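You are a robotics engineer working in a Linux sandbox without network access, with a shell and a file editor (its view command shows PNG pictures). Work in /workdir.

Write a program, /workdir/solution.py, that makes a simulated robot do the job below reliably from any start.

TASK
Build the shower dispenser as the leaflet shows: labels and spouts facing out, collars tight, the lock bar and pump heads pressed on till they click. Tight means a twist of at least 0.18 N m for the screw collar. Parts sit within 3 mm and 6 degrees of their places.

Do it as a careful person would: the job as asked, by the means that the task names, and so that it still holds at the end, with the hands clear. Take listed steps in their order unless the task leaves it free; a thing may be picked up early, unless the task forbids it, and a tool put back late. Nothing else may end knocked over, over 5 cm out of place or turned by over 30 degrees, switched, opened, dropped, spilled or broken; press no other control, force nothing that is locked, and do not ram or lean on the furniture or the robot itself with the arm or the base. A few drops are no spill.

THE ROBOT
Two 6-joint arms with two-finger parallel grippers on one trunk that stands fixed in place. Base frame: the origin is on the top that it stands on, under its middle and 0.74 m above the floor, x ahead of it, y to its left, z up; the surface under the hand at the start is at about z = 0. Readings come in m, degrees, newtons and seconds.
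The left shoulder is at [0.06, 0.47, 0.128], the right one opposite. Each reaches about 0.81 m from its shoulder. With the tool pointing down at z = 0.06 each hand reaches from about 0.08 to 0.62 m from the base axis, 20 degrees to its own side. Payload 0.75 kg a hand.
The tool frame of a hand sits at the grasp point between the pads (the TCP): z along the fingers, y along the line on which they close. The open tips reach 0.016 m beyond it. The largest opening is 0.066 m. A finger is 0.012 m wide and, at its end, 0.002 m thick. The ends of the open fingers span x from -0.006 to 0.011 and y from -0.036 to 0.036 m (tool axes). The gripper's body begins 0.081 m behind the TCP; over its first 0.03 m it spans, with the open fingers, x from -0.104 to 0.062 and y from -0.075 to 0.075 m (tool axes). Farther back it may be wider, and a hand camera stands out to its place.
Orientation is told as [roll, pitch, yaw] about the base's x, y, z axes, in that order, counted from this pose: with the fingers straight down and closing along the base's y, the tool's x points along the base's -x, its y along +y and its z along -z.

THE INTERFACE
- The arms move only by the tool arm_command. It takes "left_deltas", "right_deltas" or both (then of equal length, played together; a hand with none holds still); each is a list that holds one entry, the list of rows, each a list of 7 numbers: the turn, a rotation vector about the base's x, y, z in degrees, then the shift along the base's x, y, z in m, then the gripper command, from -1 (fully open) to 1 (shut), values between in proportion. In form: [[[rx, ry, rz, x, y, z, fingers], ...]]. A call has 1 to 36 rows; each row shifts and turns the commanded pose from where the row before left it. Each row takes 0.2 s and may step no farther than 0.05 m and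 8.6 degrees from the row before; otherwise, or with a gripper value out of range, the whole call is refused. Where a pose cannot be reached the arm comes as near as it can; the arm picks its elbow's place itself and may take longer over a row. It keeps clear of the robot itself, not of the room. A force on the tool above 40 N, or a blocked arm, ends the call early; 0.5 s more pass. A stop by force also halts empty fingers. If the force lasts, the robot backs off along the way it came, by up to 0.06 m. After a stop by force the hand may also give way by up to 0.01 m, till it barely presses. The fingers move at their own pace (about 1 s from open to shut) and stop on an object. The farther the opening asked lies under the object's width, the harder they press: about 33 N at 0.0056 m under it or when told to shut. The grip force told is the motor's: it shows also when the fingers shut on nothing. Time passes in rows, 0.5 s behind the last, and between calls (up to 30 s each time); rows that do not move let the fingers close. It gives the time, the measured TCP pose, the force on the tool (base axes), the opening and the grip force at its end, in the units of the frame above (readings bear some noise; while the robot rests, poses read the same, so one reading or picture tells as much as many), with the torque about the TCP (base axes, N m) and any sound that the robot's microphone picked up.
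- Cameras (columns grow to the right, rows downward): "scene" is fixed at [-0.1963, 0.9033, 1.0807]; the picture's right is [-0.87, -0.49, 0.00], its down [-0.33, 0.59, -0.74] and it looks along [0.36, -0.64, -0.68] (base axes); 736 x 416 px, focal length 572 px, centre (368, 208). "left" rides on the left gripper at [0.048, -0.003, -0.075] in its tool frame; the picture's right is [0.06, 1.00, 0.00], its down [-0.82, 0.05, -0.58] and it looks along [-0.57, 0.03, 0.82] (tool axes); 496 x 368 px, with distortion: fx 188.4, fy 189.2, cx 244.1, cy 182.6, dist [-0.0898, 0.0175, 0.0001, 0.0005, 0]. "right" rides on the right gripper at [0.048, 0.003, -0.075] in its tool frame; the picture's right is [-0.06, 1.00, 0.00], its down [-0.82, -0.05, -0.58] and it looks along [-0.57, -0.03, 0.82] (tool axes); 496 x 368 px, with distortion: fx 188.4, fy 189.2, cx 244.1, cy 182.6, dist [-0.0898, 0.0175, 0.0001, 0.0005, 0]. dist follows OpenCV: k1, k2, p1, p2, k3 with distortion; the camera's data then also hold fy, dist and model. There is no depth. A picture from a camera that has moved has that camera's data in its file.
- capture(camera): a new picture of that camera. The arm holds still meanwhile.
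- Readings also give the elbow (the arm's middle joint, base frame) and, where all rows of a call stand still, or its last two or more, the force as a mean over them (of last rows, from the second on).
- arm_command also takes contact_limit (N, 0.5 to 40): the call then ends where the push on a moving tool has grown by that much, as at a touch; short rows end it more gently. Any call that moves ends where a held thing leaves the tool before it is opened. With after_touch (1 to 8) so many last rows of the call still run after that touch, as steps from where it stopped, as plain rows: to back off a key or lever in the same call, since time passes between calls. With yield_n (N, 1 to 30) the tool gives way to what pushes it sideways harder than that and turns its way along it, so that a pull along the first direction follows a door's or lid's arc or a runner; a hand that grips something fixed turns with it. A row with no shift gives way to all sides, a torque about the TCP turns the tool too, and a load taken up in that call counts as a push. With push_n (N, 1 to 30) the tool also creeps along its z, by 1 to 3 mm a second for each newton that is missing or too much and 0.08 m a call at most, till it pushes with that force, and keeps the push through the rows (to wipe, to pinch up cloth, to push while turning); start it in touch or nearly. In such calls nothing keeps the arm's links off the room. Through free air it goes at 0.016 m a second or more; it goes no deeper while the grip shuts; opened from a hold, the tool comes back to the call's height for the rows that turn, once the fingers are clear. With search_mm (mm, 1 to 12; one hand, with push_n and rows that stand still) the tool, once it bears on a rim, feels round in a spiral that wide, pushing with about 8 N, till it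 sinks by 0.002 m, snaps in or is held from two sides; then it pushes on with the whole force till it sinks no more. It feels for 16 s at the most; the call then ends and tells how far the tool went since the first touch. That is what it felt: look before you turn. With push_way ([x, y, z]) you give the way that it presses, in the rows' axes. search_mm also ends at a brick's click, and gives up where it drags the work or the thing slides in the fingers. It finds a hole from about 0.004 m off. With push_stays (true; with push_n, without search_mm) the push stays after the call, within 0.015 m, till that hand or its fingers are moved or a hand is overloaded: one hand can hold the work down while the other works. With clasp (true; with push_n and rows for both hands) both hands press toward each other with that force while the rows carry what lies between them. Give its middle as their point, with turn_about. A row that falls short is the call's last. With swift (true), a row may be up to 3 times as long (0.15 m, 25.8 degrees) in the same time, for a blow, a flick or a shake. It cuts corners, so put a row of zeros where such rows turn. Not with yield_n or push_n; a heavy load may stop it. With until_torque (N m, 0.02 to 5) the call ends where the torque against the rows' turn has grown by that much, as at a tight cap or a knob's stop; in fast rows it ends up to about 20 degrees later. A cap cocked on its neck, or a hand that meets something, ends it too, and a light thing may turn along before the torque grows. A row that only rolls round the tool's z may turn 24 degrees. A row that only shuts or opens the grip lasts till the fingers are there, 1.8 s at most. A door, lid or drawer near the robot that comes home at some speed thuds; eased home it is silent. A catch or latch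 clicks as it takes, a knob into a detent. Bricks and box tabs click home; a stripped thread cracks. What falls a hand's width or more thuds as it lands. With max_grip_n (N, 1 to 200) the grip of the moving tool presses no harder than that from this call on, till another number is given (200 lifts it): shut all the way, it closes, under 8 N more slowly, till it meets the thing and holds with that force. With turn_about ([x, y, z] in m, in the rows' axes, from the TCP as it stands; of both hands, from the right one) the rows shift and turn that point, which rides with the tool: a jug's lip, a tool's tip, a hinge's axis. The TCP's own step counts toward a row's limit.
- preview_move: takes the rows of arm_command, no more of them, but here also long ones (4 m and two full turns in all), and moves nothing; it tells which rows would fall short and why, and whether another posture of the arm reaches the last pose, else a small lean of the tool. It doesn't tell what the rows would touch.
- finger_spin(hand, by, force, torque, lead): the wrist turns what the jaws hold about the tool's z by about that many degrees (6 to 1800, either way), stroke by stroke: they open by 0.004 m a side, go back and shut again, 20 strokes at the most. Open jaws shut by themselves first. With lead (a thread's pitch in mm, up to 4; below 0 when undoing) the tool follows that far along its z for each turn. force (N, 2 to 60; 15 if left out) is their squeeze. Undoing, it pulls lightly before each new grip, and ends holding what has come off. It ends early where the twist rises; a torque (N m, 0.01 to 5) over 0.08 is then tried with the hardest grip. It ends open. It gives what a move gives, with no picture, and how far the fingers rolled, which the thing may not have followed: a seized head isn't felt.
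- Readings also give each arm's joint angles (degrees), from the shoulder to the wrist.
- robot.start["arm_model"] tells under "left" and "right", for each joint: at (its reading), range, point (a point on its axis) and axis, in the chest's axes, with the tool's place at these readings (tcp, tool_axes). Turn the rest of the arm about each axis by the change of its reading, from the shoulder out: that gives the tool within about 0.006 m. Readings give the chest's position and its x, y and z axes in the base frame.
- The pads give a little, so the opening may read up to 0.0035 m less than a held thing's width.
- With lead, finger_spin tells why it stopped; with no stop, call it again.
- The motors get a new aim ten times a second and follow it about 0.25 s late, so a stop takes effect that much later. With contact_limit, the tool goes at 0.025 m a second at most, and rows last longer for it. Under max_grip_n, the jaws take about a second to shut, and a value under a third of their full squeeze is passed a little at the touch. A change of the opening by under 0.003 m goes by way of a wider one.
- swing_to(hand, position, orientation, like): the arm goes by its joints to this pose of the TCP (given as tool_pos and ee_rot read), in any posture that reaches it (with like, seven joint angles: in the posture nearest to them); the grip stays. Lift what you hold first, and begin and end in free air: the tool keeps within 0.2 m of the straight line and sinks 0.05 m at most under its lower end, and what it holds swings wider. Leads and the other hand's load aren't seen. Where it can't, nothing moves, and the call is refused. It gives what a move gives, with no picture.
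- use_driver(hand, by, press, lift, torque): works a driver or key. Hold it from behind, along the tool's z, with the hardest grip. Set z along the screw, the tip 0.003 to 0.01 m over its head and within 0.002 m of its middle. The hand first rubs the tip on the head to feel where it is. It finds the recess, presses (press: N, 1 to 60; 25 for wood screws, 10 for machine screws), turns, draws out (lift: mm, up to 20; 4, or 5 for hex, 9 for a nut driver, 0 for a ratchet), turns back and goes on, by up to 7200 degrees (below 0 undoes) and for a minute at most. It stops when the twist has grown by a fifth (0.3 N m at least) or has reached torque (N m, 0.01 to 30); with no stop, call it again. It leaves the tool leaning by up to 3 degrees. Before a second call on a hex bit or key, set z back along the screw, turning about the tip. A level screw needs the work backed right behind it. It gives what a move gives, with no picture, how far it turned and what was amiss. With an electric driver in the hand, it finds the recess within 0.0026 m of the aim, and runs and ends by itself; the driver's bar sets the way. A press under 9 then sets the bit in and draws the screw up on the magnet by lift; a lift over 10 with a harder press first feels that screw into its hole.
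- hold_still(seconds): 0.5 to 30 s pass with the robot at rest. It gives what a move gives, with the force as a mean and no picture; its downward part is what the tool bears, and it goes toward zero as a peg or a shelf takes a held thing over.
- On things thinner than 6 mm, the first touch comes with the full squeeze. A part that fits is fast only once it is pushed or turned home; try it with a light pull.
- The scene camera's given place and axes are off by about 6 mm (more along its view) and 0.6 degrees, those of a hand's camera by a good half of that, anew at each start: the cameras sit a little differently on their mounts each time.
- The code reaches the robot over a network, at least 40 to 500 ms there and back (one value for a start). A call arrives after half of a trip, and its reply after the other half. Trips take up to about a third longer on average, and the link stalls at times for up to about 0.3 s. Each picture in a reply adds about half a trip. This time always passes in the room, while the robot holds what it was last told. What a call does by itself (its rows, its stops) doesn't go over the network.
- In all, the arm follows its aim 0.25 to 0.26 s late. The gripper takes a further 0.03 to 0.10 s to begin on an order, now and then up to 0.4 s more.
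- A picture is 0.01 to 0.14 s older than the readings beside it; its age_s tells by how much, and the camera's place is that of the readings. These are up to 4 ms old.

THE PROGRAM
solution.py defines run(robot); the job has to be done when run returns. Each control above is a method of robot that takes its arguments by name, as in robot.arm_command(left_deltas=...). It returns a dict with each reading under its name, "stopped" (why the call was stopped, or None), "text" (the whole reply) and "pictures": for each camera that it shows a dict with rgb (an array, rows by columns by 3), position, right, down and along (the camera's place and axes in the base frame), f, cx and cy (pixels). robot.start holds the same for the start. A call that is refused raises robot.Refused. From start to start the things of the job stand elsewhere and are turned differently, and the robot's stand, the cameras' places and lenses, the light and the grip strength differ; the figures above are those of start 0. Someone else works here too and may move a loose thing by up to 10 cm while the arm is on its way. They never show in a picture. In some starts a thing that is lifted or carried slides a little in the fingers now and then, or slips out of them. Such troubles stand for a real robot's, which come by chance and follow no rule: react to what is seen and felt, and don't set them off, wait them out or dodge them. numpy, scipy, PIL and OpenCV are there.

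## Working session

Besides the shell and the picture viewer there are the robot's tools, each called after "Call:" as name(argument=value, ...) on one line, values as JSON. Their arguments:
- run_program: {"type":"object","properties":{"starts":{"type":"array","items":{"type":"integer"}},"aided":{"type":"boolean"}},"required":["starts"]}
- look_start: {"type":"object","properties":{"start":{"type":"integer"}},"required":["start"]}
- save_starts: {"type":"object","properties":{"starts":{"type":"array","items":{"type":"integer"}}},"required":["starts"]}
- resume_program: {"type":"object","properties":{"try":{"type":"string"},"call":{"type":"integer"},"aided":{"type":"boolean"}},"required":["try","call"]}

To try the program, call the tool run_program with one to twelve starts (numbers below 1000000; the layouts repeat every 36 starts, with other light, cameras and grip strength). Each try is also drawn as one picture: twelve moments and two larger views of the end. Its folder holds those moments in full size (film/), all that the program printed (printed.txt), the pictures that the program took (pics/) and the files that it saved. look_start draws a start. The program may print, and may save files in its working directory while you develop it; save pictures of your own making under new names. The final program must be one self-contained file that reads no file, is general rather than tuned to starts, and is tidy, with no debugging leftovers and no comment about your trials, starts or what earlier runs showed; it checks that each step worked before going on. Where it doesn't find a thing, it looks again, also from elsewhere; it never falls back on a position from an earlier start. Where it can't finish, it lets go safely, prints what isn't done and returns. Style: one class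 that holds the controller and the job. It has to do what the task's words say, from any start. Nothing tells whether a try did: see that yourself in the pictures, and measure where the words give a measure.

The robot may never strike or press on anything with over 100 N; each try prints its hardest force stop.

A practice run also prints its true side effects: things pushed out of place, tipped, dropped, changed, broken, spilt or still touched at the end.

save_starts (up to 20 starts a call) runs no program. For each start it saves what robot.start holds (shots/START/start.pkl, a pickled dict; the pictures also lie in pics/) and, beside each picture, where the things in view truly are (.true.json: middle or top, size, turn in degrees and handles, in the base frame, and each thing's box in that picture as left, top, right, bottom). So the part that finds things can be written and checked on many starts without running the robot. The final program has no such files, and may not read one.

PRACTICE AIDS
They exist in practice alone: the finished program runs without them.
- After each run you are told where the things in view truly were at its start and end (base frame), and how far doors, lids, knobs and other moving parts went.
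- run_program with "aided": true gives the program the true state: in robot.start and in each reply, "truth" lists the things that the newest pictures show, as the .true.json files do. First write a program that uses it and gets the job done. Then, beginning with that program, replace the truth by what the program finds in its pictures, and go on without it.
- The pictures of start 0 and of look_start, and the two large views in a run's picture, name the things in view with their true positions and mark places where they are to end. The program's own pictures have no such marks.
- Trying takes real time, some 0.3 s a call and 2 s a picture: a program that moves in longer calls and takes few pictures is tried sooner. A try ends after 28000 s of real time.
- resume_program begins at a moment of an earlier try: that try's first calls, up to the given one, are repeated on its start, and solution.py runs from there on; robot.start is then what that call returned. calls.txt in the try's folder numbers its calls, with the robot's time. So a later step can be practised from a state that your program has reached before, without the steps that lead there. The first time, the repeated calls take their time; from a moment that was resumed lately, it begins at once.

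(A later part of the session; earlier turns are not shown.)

Call:
run_program(starts=[21,23,30,31,32,33,34,35], aided=true)

```text
start 21: the program ran to its end; ended at 1509 s after 796 calls; force stops 0; side effects: none; picture: runs/032_start21/film.png
truly, at the start (base frame, m): orange dispenser bottle middle [0.083, 0.074, 0.071], turned 41.0 degrees; dip tube pump middle [0.345, -0.18, 0.094], turned -90.0 degrees; white dispenser bottle middle [0.118, 0.265, 0.071], turned -81.0 degrees; dip tube pump middle [0.345, -0.24, 0.094], turned -90.0 degrees; green dispenser bottle middle [0.277, 0.366, 0.071], turned 95.0 degrees; dip tube pump middle [0.345, -0.3, 0.094], turned -90.0 degrees; screw collar middle [0.4, 0.062, 0.009], turned 4.0 degrees; pump head middle [0.104, -0.16, 0.011], turned 60.0 degrees; screw collar middle [0.412, -0.255, 0.009], turned 87.0 degrees; pump head middle [0.168, 0.0, 0.011], turned 168.0 degrees; screw collar middle [0.253, -0.373, 0.009], turned -81.0 degrees; pump head middle [0.019, -0.296, 0.011], turned 8.0 degrees; lock bar middle [0.377, 0.272, 0.003], turned 97.0 degrees; leaflet middle [0.587, 0.046, 0.133], turned -88.0 degrees
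truly, at the end (base frame, m): orange dispenser bottle middle [0.25, 0.118, 0.079], turned -93.0 degrees; dip tube pump middle [0.25, 0.119, 0.106], turned -52.0 degrees; white dispenser bottle middle [0.25, 0.05, 0.079], turned -93.0 degrees; dip tube pump middle [0.25, 0.05, 0.106], turned -75.0 degrees; green dispenser bottle middle [0.25, -0.017, 0.079], turned -92.0 degrees; dip tube pump middle [0.25, -0.017, 0.106], turned -87.0 degrees; screw collar middle [0.25, 0.118, 0.146], turned -19.0 degrees; pump head middle [0.237, 0.05, 0.186], turned -91.0 degrees; screw collar middle [0.25, -0.017, 0.146], turned -117.0 degrees; pump head middle [0.238, 0.119, 0.187], turned -92.0 degrees; screw collar middle [0.25, 0.05, 0.146], turned -161.0 degrees; pump head middle [0.237, -0.018, 0.186], turned -89.0 degrees; lock bar middle [0.25, 0.05, 0.137], turned 90.0 degrees
Setback: the collar is not where it was
The dispenser is built.

start 23: the program ran to its end; ended at 1345 s after 805 calls; force stops 0; side effects: none; picture: runs/032_start23/film.png
truly, at the start (base frame, m): orange dispenser bottle middle [0.272, 0.094, 0.071], turned -106.0 degrees; dip tube pump middle [0.345, -0.38, 0.094], turned -90.0 degrees; white dispenser bottle middle [0.114, 0.123, 0.071], turned -132.0 degrees; dip tube pump middle [0.345, -0.44, 0.094], turned -90.0 degrees; green dispenser bottle middle [0.338, -0.114, 0.071], turned -37.0 degrees; dip tube pump middle [0.345, -0.5, 0.094], turned -90.0 degrees; screw collar middle [0.168, -0.39, 0.009], turned -169.0 degrees; pump head middle [0.287, -0.429, 0.011], turned 139.0 degrees; screw collar middle [0.468, -0.515, 0.009], turned 72.0 degrees; pump head middle [0.375, -0.586, 0.011], turned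 138.0 degrees; screw collar middle [0.411, -0.316, 0.009], turned -6.0 degrees; pump head middle [0.33, -0.239, 0.011], turned -175.0 degrees; lock bar middle [0.16, 0.244, 0.012], turned 7.0 degrees
truly, at the end (base frame, m): orange dispenser bottle middle [0.25, -0.082, 0.079], turned -93.0 degrees; white dispenser bottle middle [0.25, -0.15, 0.079], turned -93.0 degrees; green dispenser bottle middle [0.25, -0.218, 0.079], turned -88.0 degrees; dip tube pump middle [0.25, -0.218, 0.106], turned -26.0 degrees; screw collar middle [0.25, -0.15, 0.146], turned 161.0 degrees; pump head middle [0.238, -0.149, 0.187], turned -91.0 degrees; screw collar middle [0.25, -0.218, 0.146], turned 118.0 degrees; pump head middle [0.238, -0.218, 0.187], turned -90.0 degrees; screw collar middle [0.25, -0.082, 0.146], turned 41.0 degrees; pump head middle [0.238, -0.082, 0.186], turned -91.0 degrees; lock bar middle [0.25, -0.15, 0.137], turned 90.0 degrees
The dispenser is built.

start 30: the program ran to its end; ended at 1340 s after 821 calls; force stops 0; side effects: none; picture: runs/032_start30/film.png
truly, at the start (base frame, m): orange dispenser bottle middle [0.377, 0.511, 0.071], turned -16.0 degrees; dip tube pump middle [0.395, -0.13, 0.094], turned -90.0 degrees; white dispenser bottle middle [0.45, 0.238, 0.071], turned -27.0 degrees; dip tube pump middle [0.395, -0.19, 0.094], turned -90.0 degrees; green dispenser bottle middle [0.347, 0.403, 0.071], turned 160.0 degrees; dip tube pump middle [0.395, -0.25, 0.094], turned -90.0 degrees; screw collar middle [0.404, 0.021, 0.009], turned -160.0 degrees; pump head middle [0.133, -0.257, 0.011], turned -55.0 degrees; screw collar middle [0.333, -0.213, 0.009], turned -23.0 degrees; pump head middle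 [0.196, -0.09, 0.011], turned 80.0 degrees; screw collar middle [0.383, -0.338, 0.009], turned 134.0 degrees; pump head middle [0.149, -0.022, 0.011], turned -165.0 degrees; lock bar middle [0.122, 0.197, 0.003], turned 111.0 degrees; leaflet middle [0.616, 0.044, 0.133], turned -94.0 degrees
truly, at the end (base frame, m): orange dispenser bottle middle [0.3, 0.168, 0.079], turned -93.0 degrees; dip tube pump middle [0.3, 0.168, 0.106], turned -70.0 degrees; white dispenser bottle middle [0.3, 0.1, 0.079], turned -93.0 degrees; green dispenser bottle middle [0.3, 0.032, 0.079], turned -92.0 degrees; dip tube pump middle [0.3, 0.032, 0.106], turned -62.0 degrees; screw collar middle [0.3, 0.168, 0.146], turned 106.0 degrees; pump head middle [0.287, 0.032, 0.186], turned -90.0 degrees; screw collar middle [0.3, 0.1, 0.146], turned -13.0 degrees; pump head middle [0.287, 0.1, 0.186], turned -92.0 degrees; screw collar middle [0.3, 0.032, 0.146], turned -11.0 degrees; pump head middle [0.288, 0.168, 0.186], turned -88.0 degrees; lock bar middle [0.3, 0.1, 0.137], turned 90.0 degrees
Setback: the collar is not where it was
The dispenser is built.

start 31: the program ran to its end; ended at 1222 s after 645 calls; force stops 0; side effects: none; picture: runs/032_start31/film.png
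truly, at the start (base frame, m): orange dispenser bottle middle [0.382, 0.255, 0.071], turned -138.0 degrees; dip tube pump middle [0.345, -0.23, 0.094], turned -90.0 degrees; white dispenser bottle middle [0.361, 0.023, 0.071], turned 140.0 degrees; dip tube pump middle [0.345, -0.29, 0.094], turned -90.0 degrees; green dispenser bottle middle [0.083, 0.301, 0.071], turned -111.0 degrees; dip tube pump middle [0.345, -0.35, 0.094], turned -90.0 degrees; screw collar middle [0.441, -0.095, 0.009], turned 42.0 degrees; pump head middle [0.403, -0.208, 0.011], turned 108.0 degrees; screw collar middle [0.149, 0.096, 0.009], turned -1.0 degrees; pump head middle [0.56, -0.276, 0.011], turned 121.0 degrees; screw collar middle [0.111, -0.2, 0.009], turned -61.0 degrees; pump head middle [0.258, -0.32, 0.011], turned -155.0 degrees; lock bar middle [0.153, 0.188, 0.011], turned -172.0 degrees; leaflet middle [0.584, 0.022, 0.133], turned -89.0 degrees
truly, at the end (base frame, m): orange dispenser bottle middle [0.25, 0.068, 0.079], turned -93.0 degrees; dip tube pump middle [0.25, 0.068, 0.106], turned -65.0 degrees; white dispenser bottle middle [0.25, 0.0, 0.079], turned -93.0 degrees; dip tube pump middle [0.249, 0.0, 0.106], turned -48.0 degrees; green dispenser bottle middle [0.25, -0.068, 0.079], turned -93.0 degrees; dip tube pump middle [0.25, -0.068, 0.106], turned -65.0 degrees; screw collar middle [0.25, 0.0, 0.146], turned 147.0 degrees; pump head middle [0.403, -0.208, 0.011], turned 108.0 degrees; screw collar middle [0.25, 0.068, 0.146], turned 69.0 degrees; pump head middle [0.56, -0.276, 0.011], turned 121.0 degrees; screw collar middle [0.25, -0.068, 0.146], turned -99.0 degrees; pump head middle [0.258, -0.32, 0.011], turned -155.0 degrees; lock bar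 middle [0.153, 0.188, 0.011], turned -172.0 degrees
Setback: no grasp brings the bar to its place
Setback: no grasp brings the bar to its place
Setback: no grasp brings the bar to its place
Setback: no grasp brings the bar to its place
Setback: no grasp brings the bar to its place
Setback: no grasp brings the bar to its place
Setback: no grasp brings the bar to its place
Setback: no grasp brings the bar to its place
Not done: the lock bar, the orange bottle's pump head, the white bottle's pump head, the green bottle's pump head

start 32: the program ran to its end; ended at 1070 s after 626 calls; force stops 0; side effects: none; picture: runs/032_start32/film.png
truly, at the start (base frame, m): orange dispenser bottle middle [0.447, 0.158, 0.071], turned -146.0 degrees; dip tube pump middle [0.395, -0.23, 0.094], turned -90.0 degrees; white dispenser bottle middle [0.514, 0.408, 0.071], turned -143.0 degrees; dip tube pump middle [0.395, -0.29, 0.094], turned -90.0 degrees; green dispenser bottle middle [0.399, 0.007, 0.071], turned -79.0 degrees; dip tube pump middle [0.395, -0.35, 0.094], turned -90.0 degrees; screw collar middle [0.225, 0.077, 0.009], turned 129.0 degrees; pump head middle [0.227, -0.43, 0.011], turned -135.0 degrees; screw collar middle [0.488, -0.065, 0.009], turned 123.0 degrees; pump head middle [0.197, -0.284, 0.011], turned -168.0 degrees; screw collar middle [0.162, 0.04, 0.009], turned -39.0 degrees; pump head middle [0.402, -0.114, 0.011], turned 131.0 degrees; lock bar middle [0.262, 0.43, 0.011], turned 121.0 degrees; leaflet middle [0.639, -0.015, 0.133], turned -89.0 degrees
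truly, at the end (base frame, m): orange dispenser bottle middle [0.3, 0.068, 0.079], turned -93.0 degrees; dip tube pump middle [0.3, 0.069, 0.106], turned -46.0 degrees; white dispenser bottle middle [0.3, 0.0, 0.079], turned -93.0 degrees; dip tube pump middle [0.3, 0.0, 0.106], turned -64.0 degrees; green dispenser bottle middle [0.3, -0.068, 0.079], turned -93.0 degrees; dip tube pump middle [0.3, -0.068, 0.106], turned -49.0 degrees; screw collar middle [0.3, 0.068, 0.146], turned 169.0 degrees; pump head middle [0.227, -0.43, 0.011], turned -135.0 degrees; screw collar middle [0.3, -0.068, 0.146], turned 121.0 degrees; pump head middle [0.197, -0.284, 0.011], turned -168.0 degrees; screw collar middle [0.3, 0.0, 0.146], turned -41.0 degrees; pump head middle [0.402, -0.114, 0.011], turned 131.0 degrees; lock bar middle [0.262, 0.43, 0.011], turned 121.0 degrees
Setback: the collar is not where it was
Setback: no grasp brings the bar to its place
Setback: no grasp brings the bar to its place
Setback: no grasp brings the bar to its place
Setback: no grasp brings the bar to its place
Setback: no grasp brings the bar to its place
Setback: no grasp brings the bar to its place
Setback: no grasp brings the bar to its place
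Setback: no grasp brings the bar to its place
Not done: the lock bar, the orange bottle's pump head, the white bottle's pump head, the green bottle's pump head

start 33: the program crashed; ended at 629 s after 157 calls; force stops 0; side effects: none; picture: runs/032_start33/film.png
truly, at the start (base frame, m): orange dispenser bottle middle [0.454, -0.054, 0.071], turned -39.0 degrees; dip tube pump middle [0.395, -0.23, 0.094], turned -90.0 degrees; white dispenser bottle middle [0.134, 0.347, 0.071], turned -167.0 degrees; dip tube pump middle [0.395, -0.29, 0.094], turned -90.0 degrees; green dispenser bottle middle [0.15, -0.036, 0.071], turned -134.0 degrees; dip tube pump middle [0.395, -0.35, 0.094], turned -90.0 degrees; screw collar middle [0.193, 0.056, 0.009], turned -161.0 degrees; pump head middle [0.203, -0.107, 0.011], turned 72.0 degrees; screw collar middle [0.389, 0.042, 0.009], turned -16.0 degrees; pump head middle [0.233, -0.46, 0.011], turned -72.0 degrees; screw collar middle [0.428, -0.415, 0.009], turned 114.0 degrees; pump head middle [0.366, -0.487, 0.011], turned 52.0 degrees; lock bar middle [0.295, 0.502, 0.003], turned -8.0 degrees; leaflet middle [0.651, -0.035, 0.133], turned -88.0 degrees
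truly, at the end (base frame, m): orange dispenser bottle middle [0.454, -0.054, 0.071], turned -39.0 degrees; dip tube pump middle [0.395, -0.23, 0.094], turned -90.0 degrees; white dispenser bottle middle [0.134, 0.347, 0.071], turned -167.0 degrees; dip tube pump middle [0.395, -0.29, 0.094], turned -90.0 degrees; green dispenser bottle middle [0.15, -0.036, 0.071], turned -134.0 degrees; dip tube pump middle [0.395, -0.35, 0.094], turned -90.0 degrees; screw collar middle [0.193, 0.056, 0.009], turned -161.0 degrees; pump head middle [0.203, -0.107, 0.011], turned 72.0 degrees; screw collar middle [0.389, 0.042, 0.009], turned -16.0 degrees; pump head middle [0.233, -0.46, 0.011], turned -72.0 degrees; screw collar middle [0.428, -0.415, 0.009], turned 114.0 degrees; pump head middle [0.366, -0.487, 0.011], turned 52.0 degrees; lock bar middle [0.295, 0.502, 0.003], turned -8.0 degrees
Setback: the rack was not found
Traceback (most recent call last):
  File "solution.py", line 1945, in traced
    try: step()
         ~~~~^^
  File "solution.py", line 1392, in locate
    self.seek(kind)
    ~~~~~~~~~^^^^^^
  File "solution.py", line 1388, in seek
    raise Setback(f"the {kind} was not found")
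<run_path>.Setback: the rack was not found

During handling of the above exception, another exception occurred:

Traceback (most recent call last):
  File "solution.py", line 1961, in run
    B=Dev(robot);B.build();B.save('end');B.robot.capture(camera='scene')
                 ~~~~~~~^^
  File "solution.py", line 1858, in build
    while steps and self.insist(steps[0][1]):
                    ~~~~~~~~~~~^^^^^^^^^^^^^
  File "solution.py", line 1950, in insist
    return super().insist(traced,*a)
           ~~~~~~~~~~~~~~^^^^^^^^^^^
  File "solution.py", line 1844, in insist
    step()
    ~~~~^^
  File "solution.py", line 1948, in traced
    if s.nf>=2 or s.reading['clock']>2400: s.save('end');raise RuntimeError('dev abort')
                                                         ^^^^^^^^^^^^^^^^^^^^^^^^^^^^^^^
RuntimeError: dev abort

start 34: the program ran to its end; ended at 1433 s after 928 calls; force stops 0; side effects: none; picture: runs/032_start34/film.png
truly, at the start (base frame, m): orange dispenser bottle middle [0.148, 0.052, 0.071], turned 81.0 degrees; dip tube pump middle [0.395, -0.23, 0.094], turned -90.0 degrees; white dispenser bottle middle [0.476, 0.184, 0.071], turned -76.0 degrees; dip tube pump middle [0.395, -0.29, 0.094], turned -90.0 degrees; green dispenser bottle middle [0.446, 0.379, 0.071], turned -32.0 degrees; dip tube pump middle [0.395, -0.35, 0.094], turned -90.0 degrees; screw collar middle [0.467, -0.085, 0.009], turned -158.0 degrees; pump head middle [0.221, -0.251, 0.011], turned 49.0 degrees; screw collar middle [0.246, -0.327, 0.009], turned 53.0 degrees; pump head middle [0.186, -0.162, 0.011], turned -24.0 degrees; screw collar middle [0.154, -0.321, 0.009], turned -41.0 degrees; pump head middle [0.186, -0.019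, 0.011], turned 107.0 degrees; lock bar middle [0.13, 0.215, 0.005], turned -144.0 degrees; leaflet middle [0.639, 0.114, 0.133], turned -91.0 degrees
truly, at the end (base frame, m): orange dispenser bottle middle [0.3, 0.068, 0.079], turned -92.0 degrees; dip tube pump middle [0.3, 0.069, 0.106], turned -9.0 degrees; white dispenser bottle middle [0.3, 0.0, 0.079], turned -93.0 degrees; green dispenser bottle middle [0.3, -0.068, 0.079], turned -93.0 degrees; dip tube pump middle [0.3, -0.068, 0.106], turned -50.0 degrees; screw collar middle [0.3, 0.068, 0.146], turned -149.0 degrees; pump head middle [0.287, -0.067, 0.186], turned -92.0 degrees; screw collar middle [0.3, -0.068, 0.146], turned 59.0 degrees; pump head middle [0.288, 0.07, 0.186], turned -94.0 degrees; screw collar middle [0.3, 0.0, 0.146], turned 65.0 degrees; pump head middle [0.287, 0.0, 0.186], turned -89.0 degrees; lock bar middle [0.3, 0.0, 0.137], turned 90.0 degrees
Setback: the head is not where it was
The dispenser is built.

start 35: the program ran to its end; ended at 1661 s after 968 calls; force stops 0; side effects: none; picture: runs/032_start35/film.png
truly, at the start (base frame, m): orange dispenser bottle middle [0.165, 0.305, 0.071], turned -135.0 degrees; dip tube pump middle [0.395, -0.23, 0.094], turned -90.0 degrees; white dispenser bottle middle [0.14, 0.16, 0.071], turned -31.0 degrees; dip tube pump middle [0.395, -0.29, 0.094], turned -90.0 degrees; green dispenser bottle middle [0.425, 0.114, 0.071], turned -138.0 degrees; dip tube pump middle [0.395, -0.35, 0.094], turned -90.0 degrees; screw collar middle [0.275, -0.32, 0.009], turned -115.0 degrees; pump head middle [0.536, -0.215, 0.011], turned -121.0 degrees; screw collar middle [0.157, -0.314, 0.009], turned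 103.0 degrees; pump head middle [0.468, -0.052, 0.011], turned 72.0 degrees; screw collar middle [0.307, -0.199, 0.009], turned -53.0 degrees; pump head middle [0.363, 0.028, 0.011], turned -101.0 degrees; lock bar middle [0.433, 0.473, 0.003], turned -97.0 degrees; leaflet middle [0.638, 0.083, 0.133], turned -97.0 degrees
truly, at the end (base frame, m): orange dispenser bottle middle [0.3, 0.068, 0.079], turned -93.0 degrees; dip tube pump middle [0.299, 0.068, 0.106], turned -65.0 degrees; white dispenser bottle middle [0.3, 0.0, 0.079], turned -93.0 degrees; green dispenser bottle middle [0.3, -0.068, 0.079], turned -93.0 degrees; dip tube pump middle [0.3, -0.068, 0.106], turned -49.0 degrees; screw collar middle [0.3, -0.068, 0.146], turned -142.0 degrees; pump head middle [0.287, -0.068, 0.186], turned -92.0 degrees; screw collar middle [0.3, 0.0, 0.146], turned 144.0 degrees; pump head middle [0.288, 0.0, 0.186], turned -89.0 degrees; screw collar middle [0.3, 0.068, 0.146], turned -3.0 degrees; pump head middle [0.287, 0.068, 0.186], turned -91.0 degrees; lock bar middle [0.3, 0.0, 0.137], turned -90.0 degrees
Setback: the bar is not where it was
Setback: the bar slipped out of the fingers
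The dispenser is built.
```

```bash
cd /workdir/dev; for s in 31 32 33; do echo "== $s"; grep " add \|saved" ../runs/032_start$s/log.txt | cut -c1-110 | grep -v "pump\|collar\|head"; done; echo; grep " add " ../runs/031_start32/log.txt | grep "rest\|bar" | cut -c1-110;  grep " add " ../runs/031_start33/log.txt | grep "rack\|cradle\|leaflet" | cut -c1-110; grep -h " add rest" ../runs/03[012]_start*/log.txt | cut -c1-70
```

```text
== 31
60 add cradle [249.5   0.3   0. ] 0 0 m1.00/0 
60 add leaflet [584.3  21.8   0.4] 1 0 m0.93/284 
60 add rack [ 344.4 -289.8    0.2] 0 0 m0.78/246 
60 add orange [382.1 255.5   0.4] 43 0 m0.84/502 T [0.382, 0.255, 0.071] y-138 t0 z0.0
60 add green [ 82.6 302.1   0. ] -21 0 m0.80/255 T [0.083, 0.301, 0.071] y-111 t0 z0.0
60 add white [360.5  23.6   0.6] -40 0 m0.80/482 T [0.361, 0.023, 0.071] y140 t0 z0.0
60 add bar [153.1 189.8   8.1] -82 18 m0.91/859 T [0.153, 0.188, 0.011] y-172 t18 z0.0
60 add rest [190.3 422.5  -0.5] -180 0 m0.72/237 
60 saved survey t 109 cpu 67 MB 369
644 saved end t 1222 cpu 170 MB 369
== 32
60 add cradle [300.   -3.3   0. ] 0 0 m1.00/0 
60 add leaflet [639.1 -20.    0.6] 1 0 m0.90/299 
60 add rack [ 394.2 -294.     0.2] 0 0 m0.79/349 
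60 add orange [447.6 154.    0.9] 34 0 m0.79/415 T [0.447, 0.158, 0.071] y-146 t0 z0.0
60 add green [399.2   2.9   0.9] 10 0 m0.70/478 T [0.399, 0.007, 0.071] y-79 t0 z0.0
60 add white [516.  403.    0.8] -53 0 m0.78/169 T [0.514, 0.408, 0.071] y-143 t0 z0.0
60 add bar [263.5 425.5   9.8] 31 20 m0.82/563 T [0.262, 0.43, 0.011] y121 t17 z0.0
60 add rest [241.2 215.1  -0.4] 0 0 m0.81/298 
60 saved survey t 96 cpu 60 MB 364
625 saved end t 1070 cpu 182 MB 364
== 33
60 add cradle [296.2   0.8   0. ] 0 0 m1.00/0 
60 add leaflet [649.  -36.3  -0. ] 2 0 m0.67/273 
60 add orange [451.  -54.6  -0.3] -39 0 m0.56/477 T [0.454, -0.054, 0.071] y-39 t0 z0.0
60 add white [132.  348.3   0.2] 12 0 m0.86/206 T [0.134, 0.347, 0.071] y-167 t0 z0.0
60 add bar [293.4 502.5   1. ] 82 0 m0.97/366 T [0.295, 0.502, 0.003] y-8 t0 z0.0
60 add rest [238.2 423.3  -0.2] 180 0 m0.88/276 
60 saved survey t 116 cpu 84 MB 365
157 saved end t 628 cpu 343 MB 365

60 add bar [263.8 425.7   9.5] 31 16 m0.85/569 T [0.262, 0.43, 0.011] y121 t17 z0.0
60 add rest [241.5 215.1  -0.4] 0 0 m0.82/301 
60 add cradle [299.7   0.8   0. ] 0 0 m1.00/0 
60 add leaflet [651.  -33.7   0.5] 2 0 m0.82/297 
60 add rack [ 395.5 -289.3    0.3] 0 0 m0.83/302 
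60 add rest [240.4 220.5  -0.2] 0 0 m0.85/257 
60 add rest [189.8 267.2  -0.5] 0 0 m0.75/271 
60 add rest [188.1  69.8  -0.6] 0 0 m0.75/218 
60 add rest [243.  522.1  -0.3] 180 0 m0.81/134 
60 add rest [196.7 471.3  -0.1] 180 0 m0.80/188 
60 add rest [231.3 524.4  -0.2] -180 0 m0.86/163 
60 add rest [243.7 117.2  -0.3] 0 0 m0.77/272 
60 add rest [240.6 424.4  -0.3] 180 0 m0.83/281 
60 add rest [189.5 471.2  -0.2] -180 0 m0.79/228 
60 add rest [188.6  69.8  -0.3] 0 0 m0.80/233 
60 add rest [236.4 522.8  -0. ] -180 0 m0.86/156 
60 add rest [190.5 422.6  -0.8] -180 0 m0.72/237 
60 add rest [241.5 215.1  -0.4] 0 0 m0.82/301 
60 add rest [238.7 423.   -0.4] -180 0 m0.86/277 
60 add rest [233.1 423.6  -0.2] -180 0 m0.79/287 
60 add rest [245.3 424.   -0.3] -180 0 m0.84/271 
60 add rest [189.8 471.   -0.2] -180 0 m0.85/228 
60 add rest [188.4  70.2  -0.3] 0 0 m0.79/233 
60 add rest [236.4 522.9  -0.2] -180 0 m0.86/156 
60 add rest [190.3 422.5  -0.5] -180 0 m0.72/237 
60 add rest [241.2 215.1  -0.4] 0 0 m0.81/298 
60 add rest [238.2 423.3  -0.2] 180 0 m0.88/276 
60 add rest [233.4 423.5  -0.2] -180 0 m0.80/287 
60 add rest [245.4 424.1  -0.4] -180 0 m0.85/272 
```

```bash
cd /workdir; cat src/d_cal.py; cat dev/lib.py | head -50
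```

```text
# ------------------------------------------------------------- calibration
# The readings come from the motors, so each joint is off by a small angle; the arm's foot and
# its camera sit a little off too. All this is found from pictures of the fingers and the cradle.

ERROR_SPREAD = np.r_[np.array([1.2, 1.0, 1.2, 3.0, 2.0, 2.0]) * DEG, [0.4 * DEG] * 3, [0.005] * 3,
                     0.3 * DEG, 0.3 * DEG, 0.01 * DEG, 0.003, 0.003, 0.001]
CRADLE, CRADLE_AREA = cradle_shape(), (0.12, 0.42, -0.3, 0.3)


def set_errors(arm, errors):
    """errors: six joint offsets, then a step of the camera, then a step of the arm's foot."""
    shoulder = frame(SHOULDER[arm.hand])
    arm.offsets = errors[:6]
    arm.mount = CAMERA_MOUNT[arm.hand] @ nudged(np.eye(4), errors[6:12])
    arm.foot = nudged(shoulder, errors[12:]) @ inverse(shoulder)


def true_tool(arm, joints):
    """Where the tool truly is when the motors read these joint angles."""
    return arm.foot @ tool_pose(arm.hand, joints + arm.offsets)


def motor_joints(arm, pose):
    """What the motors read when the tool truly is at this pose."""
    return joints_for(arm.hand, inverse(arm.foot) @ pose) - arm.offsets


def settle_view(view, arm):
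    """Gives a picture the camera pose, and the finger mask, that the arm's calibration implies."""
    view.tool = true_tool(arm, view.joints)
    view.pose = view.tool @ arm.mount
    view.mask = finger_mask(view)


def sighting(view, fit, wobble):
    """A fitted pose as seen from the camera, weighted for a camera pose that wobbles a little."""
    lever = np.eye(6)
    lever[3:, :3] = np.cross(np.eye(3), fit.pose[:3, 3] - view.pose[:3, 3]).T
    spread = fit.spread + lever @ np.diag(np.repeat(wobble, 3) ** 2) @ lever.T
    back = np.kron(np.eye(2), fit.pose[:3, :3])
    return Record(view=view, seen=inverse(view.pose) @ fit.pose, worth=fit.seen * fit.match ** 4,
                  weight=np.linalg.inv(np.linalg.cholesky(back.T @ spread @ back)))


def sight_fingers(views):
    """Where the open fingers are, seen from their camera; the median picture drops the background."""
    view = Record(**{**vars(views[0]), "image": np.median([one.image for one in views], 0)})
    fingers = finger_shape(np.mean([one.opening for one in views]))
    across = np.linspace(-0.009, 0.009, 19)
    poses = shifted(view.tool, lattice(across, across, 2 * across) @ view.pose[:3, :3].T)
    light = log_colours(view.image).mean(2)
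    inside, outside = (read_map(light, project(view, carry(poses, fingers.edges[:, :3] + k * fingers.edges[:, 6:9])))
                       for k in (-0.001, 0.001))
    best = poses[np.minimum(outside - inside, 0.5).mean(1).argmax()]
    fit = fit_pose(Record(shape=fingers, pose=best), [view], [0.5 * DEG] * 3 + [0.01] * 3, masked=False)
    return sighting(view, fit, (0.05 * DEG, 0.0002)) if fit.match > 0.7 else None


def sight_cradle(view, guesses, slack, reaches):
    fits = [fit_pose(Record(shape=CRADLE, pose=pose), [view], slack, reaches=reaches) for pose in guesses]
    fits = [fit for fit in fits if fit.seen > 80 and fit.match > 0.55]
    if not fits:
        return None
    fit = max(fits, key=lambda one: one.match)
    fit.pose = fit.pose @ upright((0, 0, 0), np.pi * (fit.pose[0, 0] < 0))
    return sighting(view, fit, (0.07 * DEG, 0.0003))


def calibrate(arms, cradle, sightings):
    """Sets the arms' errors and the cradle's pose so as to explain the sightings best."""
    groups = [(arm, [one for one in sightings if one.view.hand == arm.hand]) for arm in arms.values()]
    ordered = [one for arm, own in groups for one in [arm.fingers] + own]
    weights = np.array([one.weight for one in ordered])

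    def misfits(values):
        cradle.pose = upright((*values[:2], 0), values[2])
        errors = []
        for (arm, own), part in zip(groups, values[3:].reshape(2, -1)):
            set_errors(arm, part)
            errors.append(arm.mount @ arm.fingers.seen[None])
            if own:
                tools = true_tool(arm, np.array([one.view.joints for one in own]))
                errors.append(inverse(cradle.pose) @ tools @ arm.mount @ np.array([one.seen for one in own]))
        errors = np.concatenate(errors)
        return (weights @ np.c_[rotvec(errors[:, :3, :3]), errors[:, :3, 3]][..., None])[..., 0]

    spread = np.r_[10, 10, 10, ERROR_SPREAD, ERROR_SPREAD]
    values = np.r_[cradle.pose[:2, 3], yaw_of(cradle.pose), np.zeros(2 * len(ERROR_SPREAD))]
    for scale in (1e3, 30, 10, 5, 4, 4):
        misfit = misfits(values)
        trust = np.repeat(1 / (1 + (misfit ** 2).sum(1) / scale ** 2), 6)
        slope = np.array([(misfits(values + 1e-6 * one) - misfit).ravel() / 1e-6 for one in np.eye(len(values))])
        values -= np.linalg.solve(slope * trust @ slope.T + np.diag(spread ** -2.0),
                                  slope * trust @ misfit.ravel() + values / spread ** 2)
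    for one, misfit in zip(ordered, misfits(values)):
        one.misfit = np.linalg.norm(misfit)


def calibrate_on_cradle(arms, views):
    """Finds the cradle in the pictures and calibrates both arms on it. Gives it and its sightings."""
    sightings = []
    for view in views:
        guesses = [one.pose for one in search(CRADLE, [view], [view.mask], CRADLE_AREA, 3) if one.score > 0.3]
        sightings.append(sight_cradle(view, guesses, [4 * DEG] * 3 + [0.015] * 3, (9, 7, 5, 4, 3, 2, 2, 1.5)))
    sightings = sorted(filter(None, sightings), key=lambda one: -one.worth)
    if not sightings:
        return None, []
    cradle = Record(kind="cradle", shape=CRADLE, pose=sightings[0].view.pose @ sightings[0].seen)
    sightings = [one for one in sightings if apart(one.view.pose @ one.seen, cradle.pose) < 0.05]
    calibrate(arms, cradle, sightings)
    for view in views:
        settle_view(view, arms[view.hand])
    sightings = list(filter(None, (sight_cradle(view, [cradle.pose], [1.5 * DEG] * 3 + [0.005] * 3, (4, 3, 2, 1.5, 1.5))
                                   for view in views)))
    calibrate(arms, cradle, sightings)
    for view in views:
        settle_view(view, arms[view.hand])
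    return cradle, [one for one in sightings if one.misfit < 6]
import os;os.environ["OMP_NUM_THREADS"]=os.environ["OPENBLAS_NUM_THREADS"]="1"
import sys,pickle,glob,time,json
sys.path.insert(0,'/workdir/dev')
open('/workdir/v/all.py','w').write(SRC:=''.join(open(f).read() for f in sorted(glob.glob(os.environ.get('SRC','/workdir/src')+'/[a-z]_*.py'))));exec(compile(SRC,'/workdir/v/all.py','exec'),globals())
from mont import mont
np.set_printoptions(suppress=True,linewidth=220,precision=2)
def mkview(pic,hand,opening,table=None):
    u,_,v=np.linalg.svd(np.c_[pic['right'],pic['down'],pic['along']]);C=frame(pic['position'],u@v)
    w=Record(hand=hand,image=pic['rgb'],pose=C,tool=C@inverse(CAMERA_MOUNT[hand]),opening=opening,dist=np.array(pic['dist']),focal=np.array([pic['f'],pic['fy']]),centre=np.array([pic['cx'],pic['cy']]))
    w.joints=joints_for(hand,w.tool);w.mask=finger_mask(w)
    if table is not None: w.colours=colour_maps(w.image,table)
    return w
def draw(v,things,s=2,box=None,gamma=.8,mask=False,others=None):
    x0,y0,x1,y1=box or (0,0,496,368)
    im=(255*(v.image[...,::-1]/255.)**gamma)
    if mask: im[v.mask>0]=im[v.mask>0]*.7+(0,60,0)
    im=cv2.resize(im[y0:y1,x0:x1].astype(np.uint8),None,fx=s,fy=s,interpolation=cv2.INTER_CUBIC)
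    S=gather(things if others is None else others)
    for t in things:
        P=edge_points(t.shape.edges,t.pose,v.pose[:3,3])[0];P=P[~hidden_by(S,v.pose[:3,3],P)]
        for u in project(v,P):
            if abs(u).max()<2000: cv2.circle(im,tuple((((u-(x0,y0)+.5)*s-.5)*16).astype(int)),14,(0,0,255),-1,16,4)
    return im
def state(path):
    B=DispenserBuilder.__new__(DispenserBuilder);n,d=pickle.load(open(path,'rb'));vars(B).update(d);B.log=lambda *a:None
    for v in B.views: v.colours=colour_maps(v.image,B.arms[v.hand].table)
    for t in B.things: t.shape=SHAPES.get(t.kind,CRADLE)
    return B
```

```bash
cd /workdir; ls; wc -l src/*.py; ls dev; ls runs | tail -20
```

```text
__pycache__
dev
pics
runs
shots
solution.py
src
start0
v
   177 src/a_geo.py
   259 src/b_shape.py
   208 src/c_vis.py
   120 src/d_cal.py
   126 src/e_find.py
   200 src/f_plan.py
   223 src/m_ctl.py
   173 src/n_see.py
   388 src/o_move.py
  1874 total
aims.py
ba.py
ba0.py
ba1.py
ba2.py
base.py
cal.py
dbg.py
dim.py
dims.py
drift.py
e1.py
ed.py
eng.py
ex1.py
ex10.py
ex11.py
ex2.py
ex3.py
ex4.py
ex5.py
ex6.py
ex7.py
ex8.py
ex9.py
f1.py
fd.py
hb.py
hc.py
hcol.py
hh.py
hl.py
hp.py
hp2.py
hp3.py
k1.py
kin.py
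lay.py
lg.py
lib.py
ll.py
mk.py
mont.py
rs.py
sh.py
solution_028.py
src_023
src_027
src_028
src_030
st.py
t.py
t1.py
t2.py
t3.py
u.py
up.py
v1.py
z.py
zoom.py
030_start25
030_start26
030_start27
030_start28
031_start21
031_start23
031_start30
031_start31
031_start32
031_start33
031_start34
031_start35
032_start21
032_start23
032_start30
032_start31
032_start32
032_start33
032_start34
032_start35
```

```bash
cd /workdir; cat src/f_plan.py
```

```text
# ---------------------------------------------------------------- planning
# The arm and what it holds are modelled as balls: centre and radius.

OPEN = 0.066
PINCH = np.array([0.003, 0, 0.008])
HOVER = 0.04
BODY_BALLS = np.array([(0, y, -0.096, 0.022) for y in (-0.06, -0.03, 0, 0.03, 0.06)] + [
    (0.05, 0, -0.087, 0.019), (0.028, 0, -0.1, 0.018), (-0.045, 0, -0.136, 0.032),
    (-0.084, -0.009, -0.122, 0.036), (-0.084, 0.009, -0.122, 0.036), (0, 0, -0.125, 0.042), (0, 0, -0.16, 0.046), (0, 0, -0.2, 0.05)])


def fixture(*solids):
    return Record(kind="fixture", pose=np.eye(4), shape=shape([], list(solids)))


# The robot keeps its hands off its arms' feet by a margin of its own.
FEET = [fixture(cylinder(0.116, 0, 0.076, x, y), cylinder(0.065, 0, 0.17, x, y), block(0.08, 0.045, 0, 0.06, x - 0.08, y))
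        for x, y, _ in SHOULDER.values()]
FIXTURES = [fixture(block(2, 2, -1, 0)), fixture(block(0.1, 2, 0, 1, x=0.82)), *(fixture(block(2, 0.1, 0, 1, y=y)) for y in (-0.89, 0.89)),
            fixture(cylinder(0.05, 0, 0.06), cylinder(0.035, 0, 1)), *FEET]


def pinches(point, width, yaws=range(0, 360, 10), risk=0.0):
    """Grasps at a point of a part, from these sides and at each lean. risk: their cost at a seat, for each lean."""
    tools = tool_at(point, np.array(yaws)[None] * DEG, LEANS[:, None]) @ frame(-PINCH)
    grasps = np.recarray(tools.shape[:2], [("tool", float, (4, 4)), ("width", float), ("opening", float), ("risk", float)])
    grasps.tool, grasps.width, grasps.opening, grasps.risk = tools, width, min(width + 0.018, OPEN), np.reshape(risk, (-1, 1))
    return grasps


def part(grasps, rise, balls, gates, play, spins=False, clicks=False):
    """How a part is handled: by these sets of grasps, and lifted by rise out of its seat.

    gates: the narrow places on its way down into the seat, each with the heights at which it begins
    and ends, the points of the part that must pass it, and how near they must come.
    play: held up higher than this over its seat, it hangs on a rim. spins: it fits its seat from any
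    of its sides. clicks: it is pressed on.
    """
    return Record(grasps=np.concatenate([one.ravel() for one in grasps]).view(np.recarray), sides=grasps[0].shape[1] if spins else 1,
                  rise=rise, balls=np.array(balls, float), gates=gates, play=play, clicks=clicks)


LEANS = np.array([0, 10, 20, 30, 40, 50, 60, -10, -20, -30]) * DEG
SEEN_END_ON = LEANS < 0
FOOT, PIN_HOLES, SPOUT = np.zeros(3), lattice([0], [-POST_Y, POST_Y], [0]), lattice([-0.036, -0.02, 0], [-0.01, 0.01], [0.024])
BOTTLE_PART = part([pinches(0.1345 * UP, 0.0256, range(0, 360, 15), 6 * SEEN_END_ON + 0.4 * (LEANS == 0))], 0.052,
                   [(0, 0, z, 0.032) for z in (0.026, 0.05, 0.075, 0.1)], [(0.045, 0.028, FOOT, 0.0009), (0.007, 0, FOOT, 0.004)], 0.006)
PARTS = {**dict.fromkeys(COLOURS, BOTTLE_PART),
         "pump": part([pinches(0.0145 * UP, 0.0138, range(0, 360, 15), 5 * SEEN_END_ON)], 0.137,
                      [(0, 0, -0.003, 0.014)] + [(0, 0, z, 0.008) for z in np.linspace(-0.12, -0.02, 8)],
                      [(0.133, 0.098, TUBE_END * UP, 0.0015), (0.04, 0, FOOT, 0.001)], 0.006, spins=True),
         "collar": part([pinches(0.0115 * UP, 0.0344)], 0.054, [(x, y, 0.009, 0.012) for x, y, _ in circle(0, 0.008, 4)],
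                        [(0.051, 0.026, FOOT, 0.0012), (0.02, 0, FOOT, 0.0005)], 0.003, spins=True),
         "bar": part([pinches(height * UP, 0.054, (90, 270), risk) for height, risk in ((-0.002, 0), (0.001, 1.5), (0.0085, 12))]
                     + [pinches((0, y, 0.0085), 0.054, (90, 270), np.inf) for y in (-0.025, 0.025)], 0.068,
                     [(x, y, 0.003, 0.011) for x, y, _ in lattice([-0.018, 0.018], np.linspace(-0.123, 0.123, 13), [0])],
                     [(0.028, 0, PIN_HOLES, 0.0008)], 0.007, spins=True, clicks=True),
         "head": part([pinches(0.013 * UP, 0.0252, np.add.outer([0, 180], [-24, -12, 0, 12, 24]).ravel()),
                       pinches(0.013 * UP, 0.0252, (-38, 38, 142, 218), 1.0),
                       pinches((-0.0123, 0, 0.014), 0.0497, (80, 90, 100, 260, 270, 280), np.inf)], HOVER,
                      [(0, 0, 0.011, 0.014), (-0.02, 0, 0.018, 0.006), (-0.032, 0, 0.018, 0.006)],
                      [(0.018, 0, FOOT, 0.0005)], 0.009, clicks=True)}
HOPS = np.array([(1.3, 0), (-1.3, 0), (0.5, 1.2), (0.5, -1.2), (-0.7, -1.1), (-0.7, 1.1), (0, 0), (2.6, 0), (-2.6, 0),
                 (1.9, 1.6), (1.9, -1.6), (-1.9, -1.6), (-1.9, 1.6), (0, 2.4), (0, -2.4)]) / 1000 @ np.eye(2, 3)

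# Ever wider searches for a path: the number of corners, the room kept, the longest straight way,
# the share by which the arm may draw in, and how far the tool may lean out.
ROADMAPS = [(150, 0.022, np.inf, 0.35, 0), (400, 0.02, 0.15, 0.65, 0), (500, 0.014, 0.13, 0.65, 25 * DEG), (700, 0.008, 0.11, 0.65, 25 * DEG)]


def hand_balls(opening):
    z = np.array([15.5, 12.5, 9, 4, -2, -10, -20, -32, -46, -62, -76]) / 1000
    inner, outer = np.interp(z, [-0.045, -0.005], [0.005, 0]), np.interp(z, [-0.042, 0.017], [0.024, 0.0018])
    radius = (outer - inner) / 2
    back = np.interp(z, [-0.076, -0.052, 0.0154], [-0.018, -0.0237, -0.002]) + 0.7 * radius
    front = np.interp(z, [-0.076, -0.042, 0.0174], [0.021, 0.024, 0.009]) - 0.7 * radius
    return np.vstack([np.c_[x, side * (opening / 2 + inner + radius), z, radius]
                      for x in (back, front) for side in (-1, 1)] + [BODY_BALLS])


def clearance(arm, joints, balls, things, far=0.03):
    """For each set of joint angles, the least gap (up to far) between the arm and some things, or its hand and itself."""
    elbow, wrist, tool = arm_chain(arm.hand, joints + arm.offsets)
    links = [elbow + (end - elbow) * share for end, shares in ((wrist, (0, 0.2, 0.4, 0.6, 0.8)), (SHOULDER[arm.hand], (0.2, 0.4)))
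             for share in shares]
    centres = carry(tool, balls[:, :3])
    upper, offsets = (elbow - SHOULDER[arm.hand])[:, None], centres - SHOULDER[arm.hand]
    offsets -= upper * np.clip((offsets * upper).sum(2, keepdims=True) / UPPER_ARM ** 2, 0, 1)
    own_gap = (np.linalg.norm(offsets, axis=2) - balls[:, 3]).min(1) - 0.04
    points = carry(arm.foot, np.concatenate([centres, np.stack(links, 1)], 1).reshape(-1, 3))
    radii = np.tile(np.r_[balls[:, 3], [0.045] * len(links)], len(joints))
    gaps = np.full(len(points), far)
    for thing in things:
        corners = carry(thing.pose, np.vstack(thing.shape.hulls))
        low, high, near = corners.min(0) - far, corners.max(0) + far, np.flatnonzero(points[:, 2] - radii < corners[:, 2].max() + far)
        near = near[((points[near] + radii[near, None] > low) & (points[near] - radii[near, None] < high)).all(1)]
        if len(near):
            gaps[near] = np.minimum(gaps[near], distance_to(gather([thing]), points[near]) - radii[near])
    return np.minimum(gaps.reshape(len(joints), len(balls) + len(links)).min(1), own_gap)


def column_costs(arm, tools, opening, rise, things):
    """How awkward it is to come straight down from rise to each tool pose; infinite where it can't be."""
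    heights = np.r_[0, 0.012, np.linspace(0.026, rise, int(rise / 0.025) + 1)]
    joints = motor_joints(arm, frame(tools[:, None, :3, 3] + heights[:, None] * UP, tools[:, None, :3, :3]))
    margin = joint_margin(joints).min(1)
    usable = (margin > 3 * DEG) & (np.ptp(joints, axis=1).max(1) < 70 * DEG)
    costs = np.full(len(tools), np.inf)
    if usable.any():
        gaps = clearance(arm, joints[usable].reshape(-1, 6), hand_balls(opening), things).reshape(usable.sum(), -1)
        room = gaps[:, 1:].min(1)
        costs[usable] = np.where((gaps[:, 0] > -0.0012) & (room > 0.0015), 3 * ramp(room, 0.007, 0.0015), np.inf)
        body_room = clearance(arm, joints[usable, :3].reshape(-1, 6), BODY_BALLS, things).reshape(-1, 3).min(1)
        costs[usable] += 4 * ramp(np.minimum(body_room, clearance(arm, joints[usable, 0], hand_balls(opening), FEET)), 0.014, 0)
    lean = np.arccos(np.clip(-tools[:, 2, 2], -1, 1))
    return costs + (lean / (30 * DEG)) ** 2 + ramp(margin, 15 * DEG, 3 * DEG) + 0.2 * (joints[:, 0, 5] / np.pi) ** 2


def pair_grasps(handling, taking, leaving):
    """The cheapest cost of taking a part and leaving it, and the grasp at each end."""
    taking, leaving = taking.reshape(-1, handling.sides), leaving.reshape(-1, handling.sides)
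    total = taking.min(1) + leaving.min(1)
    best, grasps = total.argmin(), handling.grasps.reshape(taking.shape)
    return total[best], grasps[best, taking[best].argmin()], grasps[best, leaving[best].argmin()]


def plan_path(arm, goal, balls, things, high, random):
    """The corners of a free path through joint space, or None. high: it keeps above the bottles where it can."""
    ends = np.array([arm.joints, goal])
    poses = true_tool(arm, ends)
    end_room = clearance(arm, ends, balls, things)

    def free(joints, room):
        away = np.linalg.norm(true_tool(arm, joints)[:, None, :3, 3] - poses[:, :3, 3], axis=2)
        away += 0.03 * np.abs(joints[:, None] - ends).max(2)
        return clearance(arm, joints, balls, things) >= np.minimum((end_room - 0.003 + 5.5 * room * away).min(1), room)

    for count, room, longest, inward, lean in ROADMAPS:
        share = np.clip(random.uniform(-0.6, 1.6, (4 * count, 1)), 0, 1)
        middle = true_tool(arm, ends[0] + share * (ends[1] - ends[0]))
        shifts = random.normal(0, 0.06, (4 * count, 3)) * (1, 1, 0) + random.uniform(0, 0.3, (4 * count, 1)) * UP
        shifts += inward * random.uniform(0, 1, (4 * count, 1)) ** 1.5 * (SHOULDER[arm.hand] - middle[:, :3, 3]) * (1, 1, 0)
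        lifts = [raised(pose, height) for pose in poses for height in (0.02, 0.05, 0.09, 0.13, 0.17, 0.21)]
        nodes = motor_joints(arm, np.concatenate([lifts, shifted(middle, shifts)]))
        nodes[len(lifts)::6] = random.normal(ends[random.integers(2, size=len(nodes))], 9 * DEG)[len(lifts)::6]
        nodes[len(lifts)::2, 4] -= random.uniform(0, lean, len(nodes))[len(lifts)::2]
        nodes = nodes[joint_margin(nodes) > 3 * DEG]
        nodes = np.vstack([ends, nodes[free(nodes, room)][:count]])
        tools = true_tool(arm, nodes)
        low = high * ramp((carry(tools, balls[:, :3])[..., 2] - balls[:, 3]).min(1), 0.17, 0.12)
        offsets = tools[:, None, :3, 3] - tools[:, :3, 3]
        costs = (np.linalg.norm(offsets, axis=2) + 0.05 * np.linalg.norm(nodes[:, None] - nodes, axis=2) + 0.04
                 + 3 * np.maximum(low[:, None], low) * np.linalg.norm(offsets[..., :2], axis=2))
        costs[np.linalg.norm(offsets, axis=2) > longest], passed = 0, set()
        for _ in range(300):
            before, route = dijkstra(costs, indices=1, return_predecessors=True)[1], [0]
            while before[route[-1]] >= 0:
                route.append(before[route[-1]])
            if len(route) == 1:
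                break
            for a, b in zip(route, route[1:]):
                if (a, b) not in passed and not free(spaced(arm.hand, nodes[[a, b]], 0.008, 3 * DEG), room).all():
                    costs[a, b] = costs[b, a] = 0
                    break
                passed.add((a, b))
            else:
                return nodes[route]
    return None


def choose_look(arm, lens, points, normals, things, balls, distance, random):
    """Joint angles from which the camera shows most of some points well, and how well (0 to 1).

    lens is any picture of that camera; normals, where not zero, tell which way each point faces.
    """
    count = 3000
    aim = points[random.integers(len(points), size=count)]
    yaw, lean = random.uniform(-np.pi, np.pi, count), random.uniform(-15, 45, count) * DEG
    tools = tool_at(np.zeros((count, 3)), yaw, lean)
    cameras = tools @ arm.mount
    sight = unit(np.c_[random.uniform(-0.3, 0.3, count), random.uniform(-0.6, -0.1, count), np.ones(count)])
    eyes = aim - (cameras[:, :3, :3] @ sight[..., None])[..., 0] * distance * random.uniform(0.8, 1.7, (count, 1))
    tools[:, :3, 3] = eyes - cameras[:, :3, 3]
    joints = motor_joints(arm, tools)
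    usable = np.flatnonzero((joint_margin(joints) > 6 * DEG) & (tools[:, 2, 3] > 0.2))[:250]
    if len(usable):
        usable = usable[clearance(arm, joints[usable], balls, things) > 0.025]
    blockers, best = gather(things), (None, 0)
    for k in usable:
        pixels = project(lens, carry(lens.pose @ inverse(tools[k] @ arm.mount), points))
        rays = eyes[k] - points
        span = np.linalg.norm(rays, axis=1)
        worth = (1 - read_map(lens.mask, pixels)) * np.minimum(distance / span, 1)
        worth *= np.where(normals.any(1), ramp((rays * normals).sum(1) / span, 0.15, 0.55), 1)
        penalty = 1 - 0.03 * np.abs(joints[k] - arm.joints).max()
        if worth.mean() * penalty > best[1]:
            best = max(best, (joints[k], (worth * ~hidden_by(blockers, eyes[k], points)).mean() * penalty), key=lambda pair: pair[1])
    return best
```

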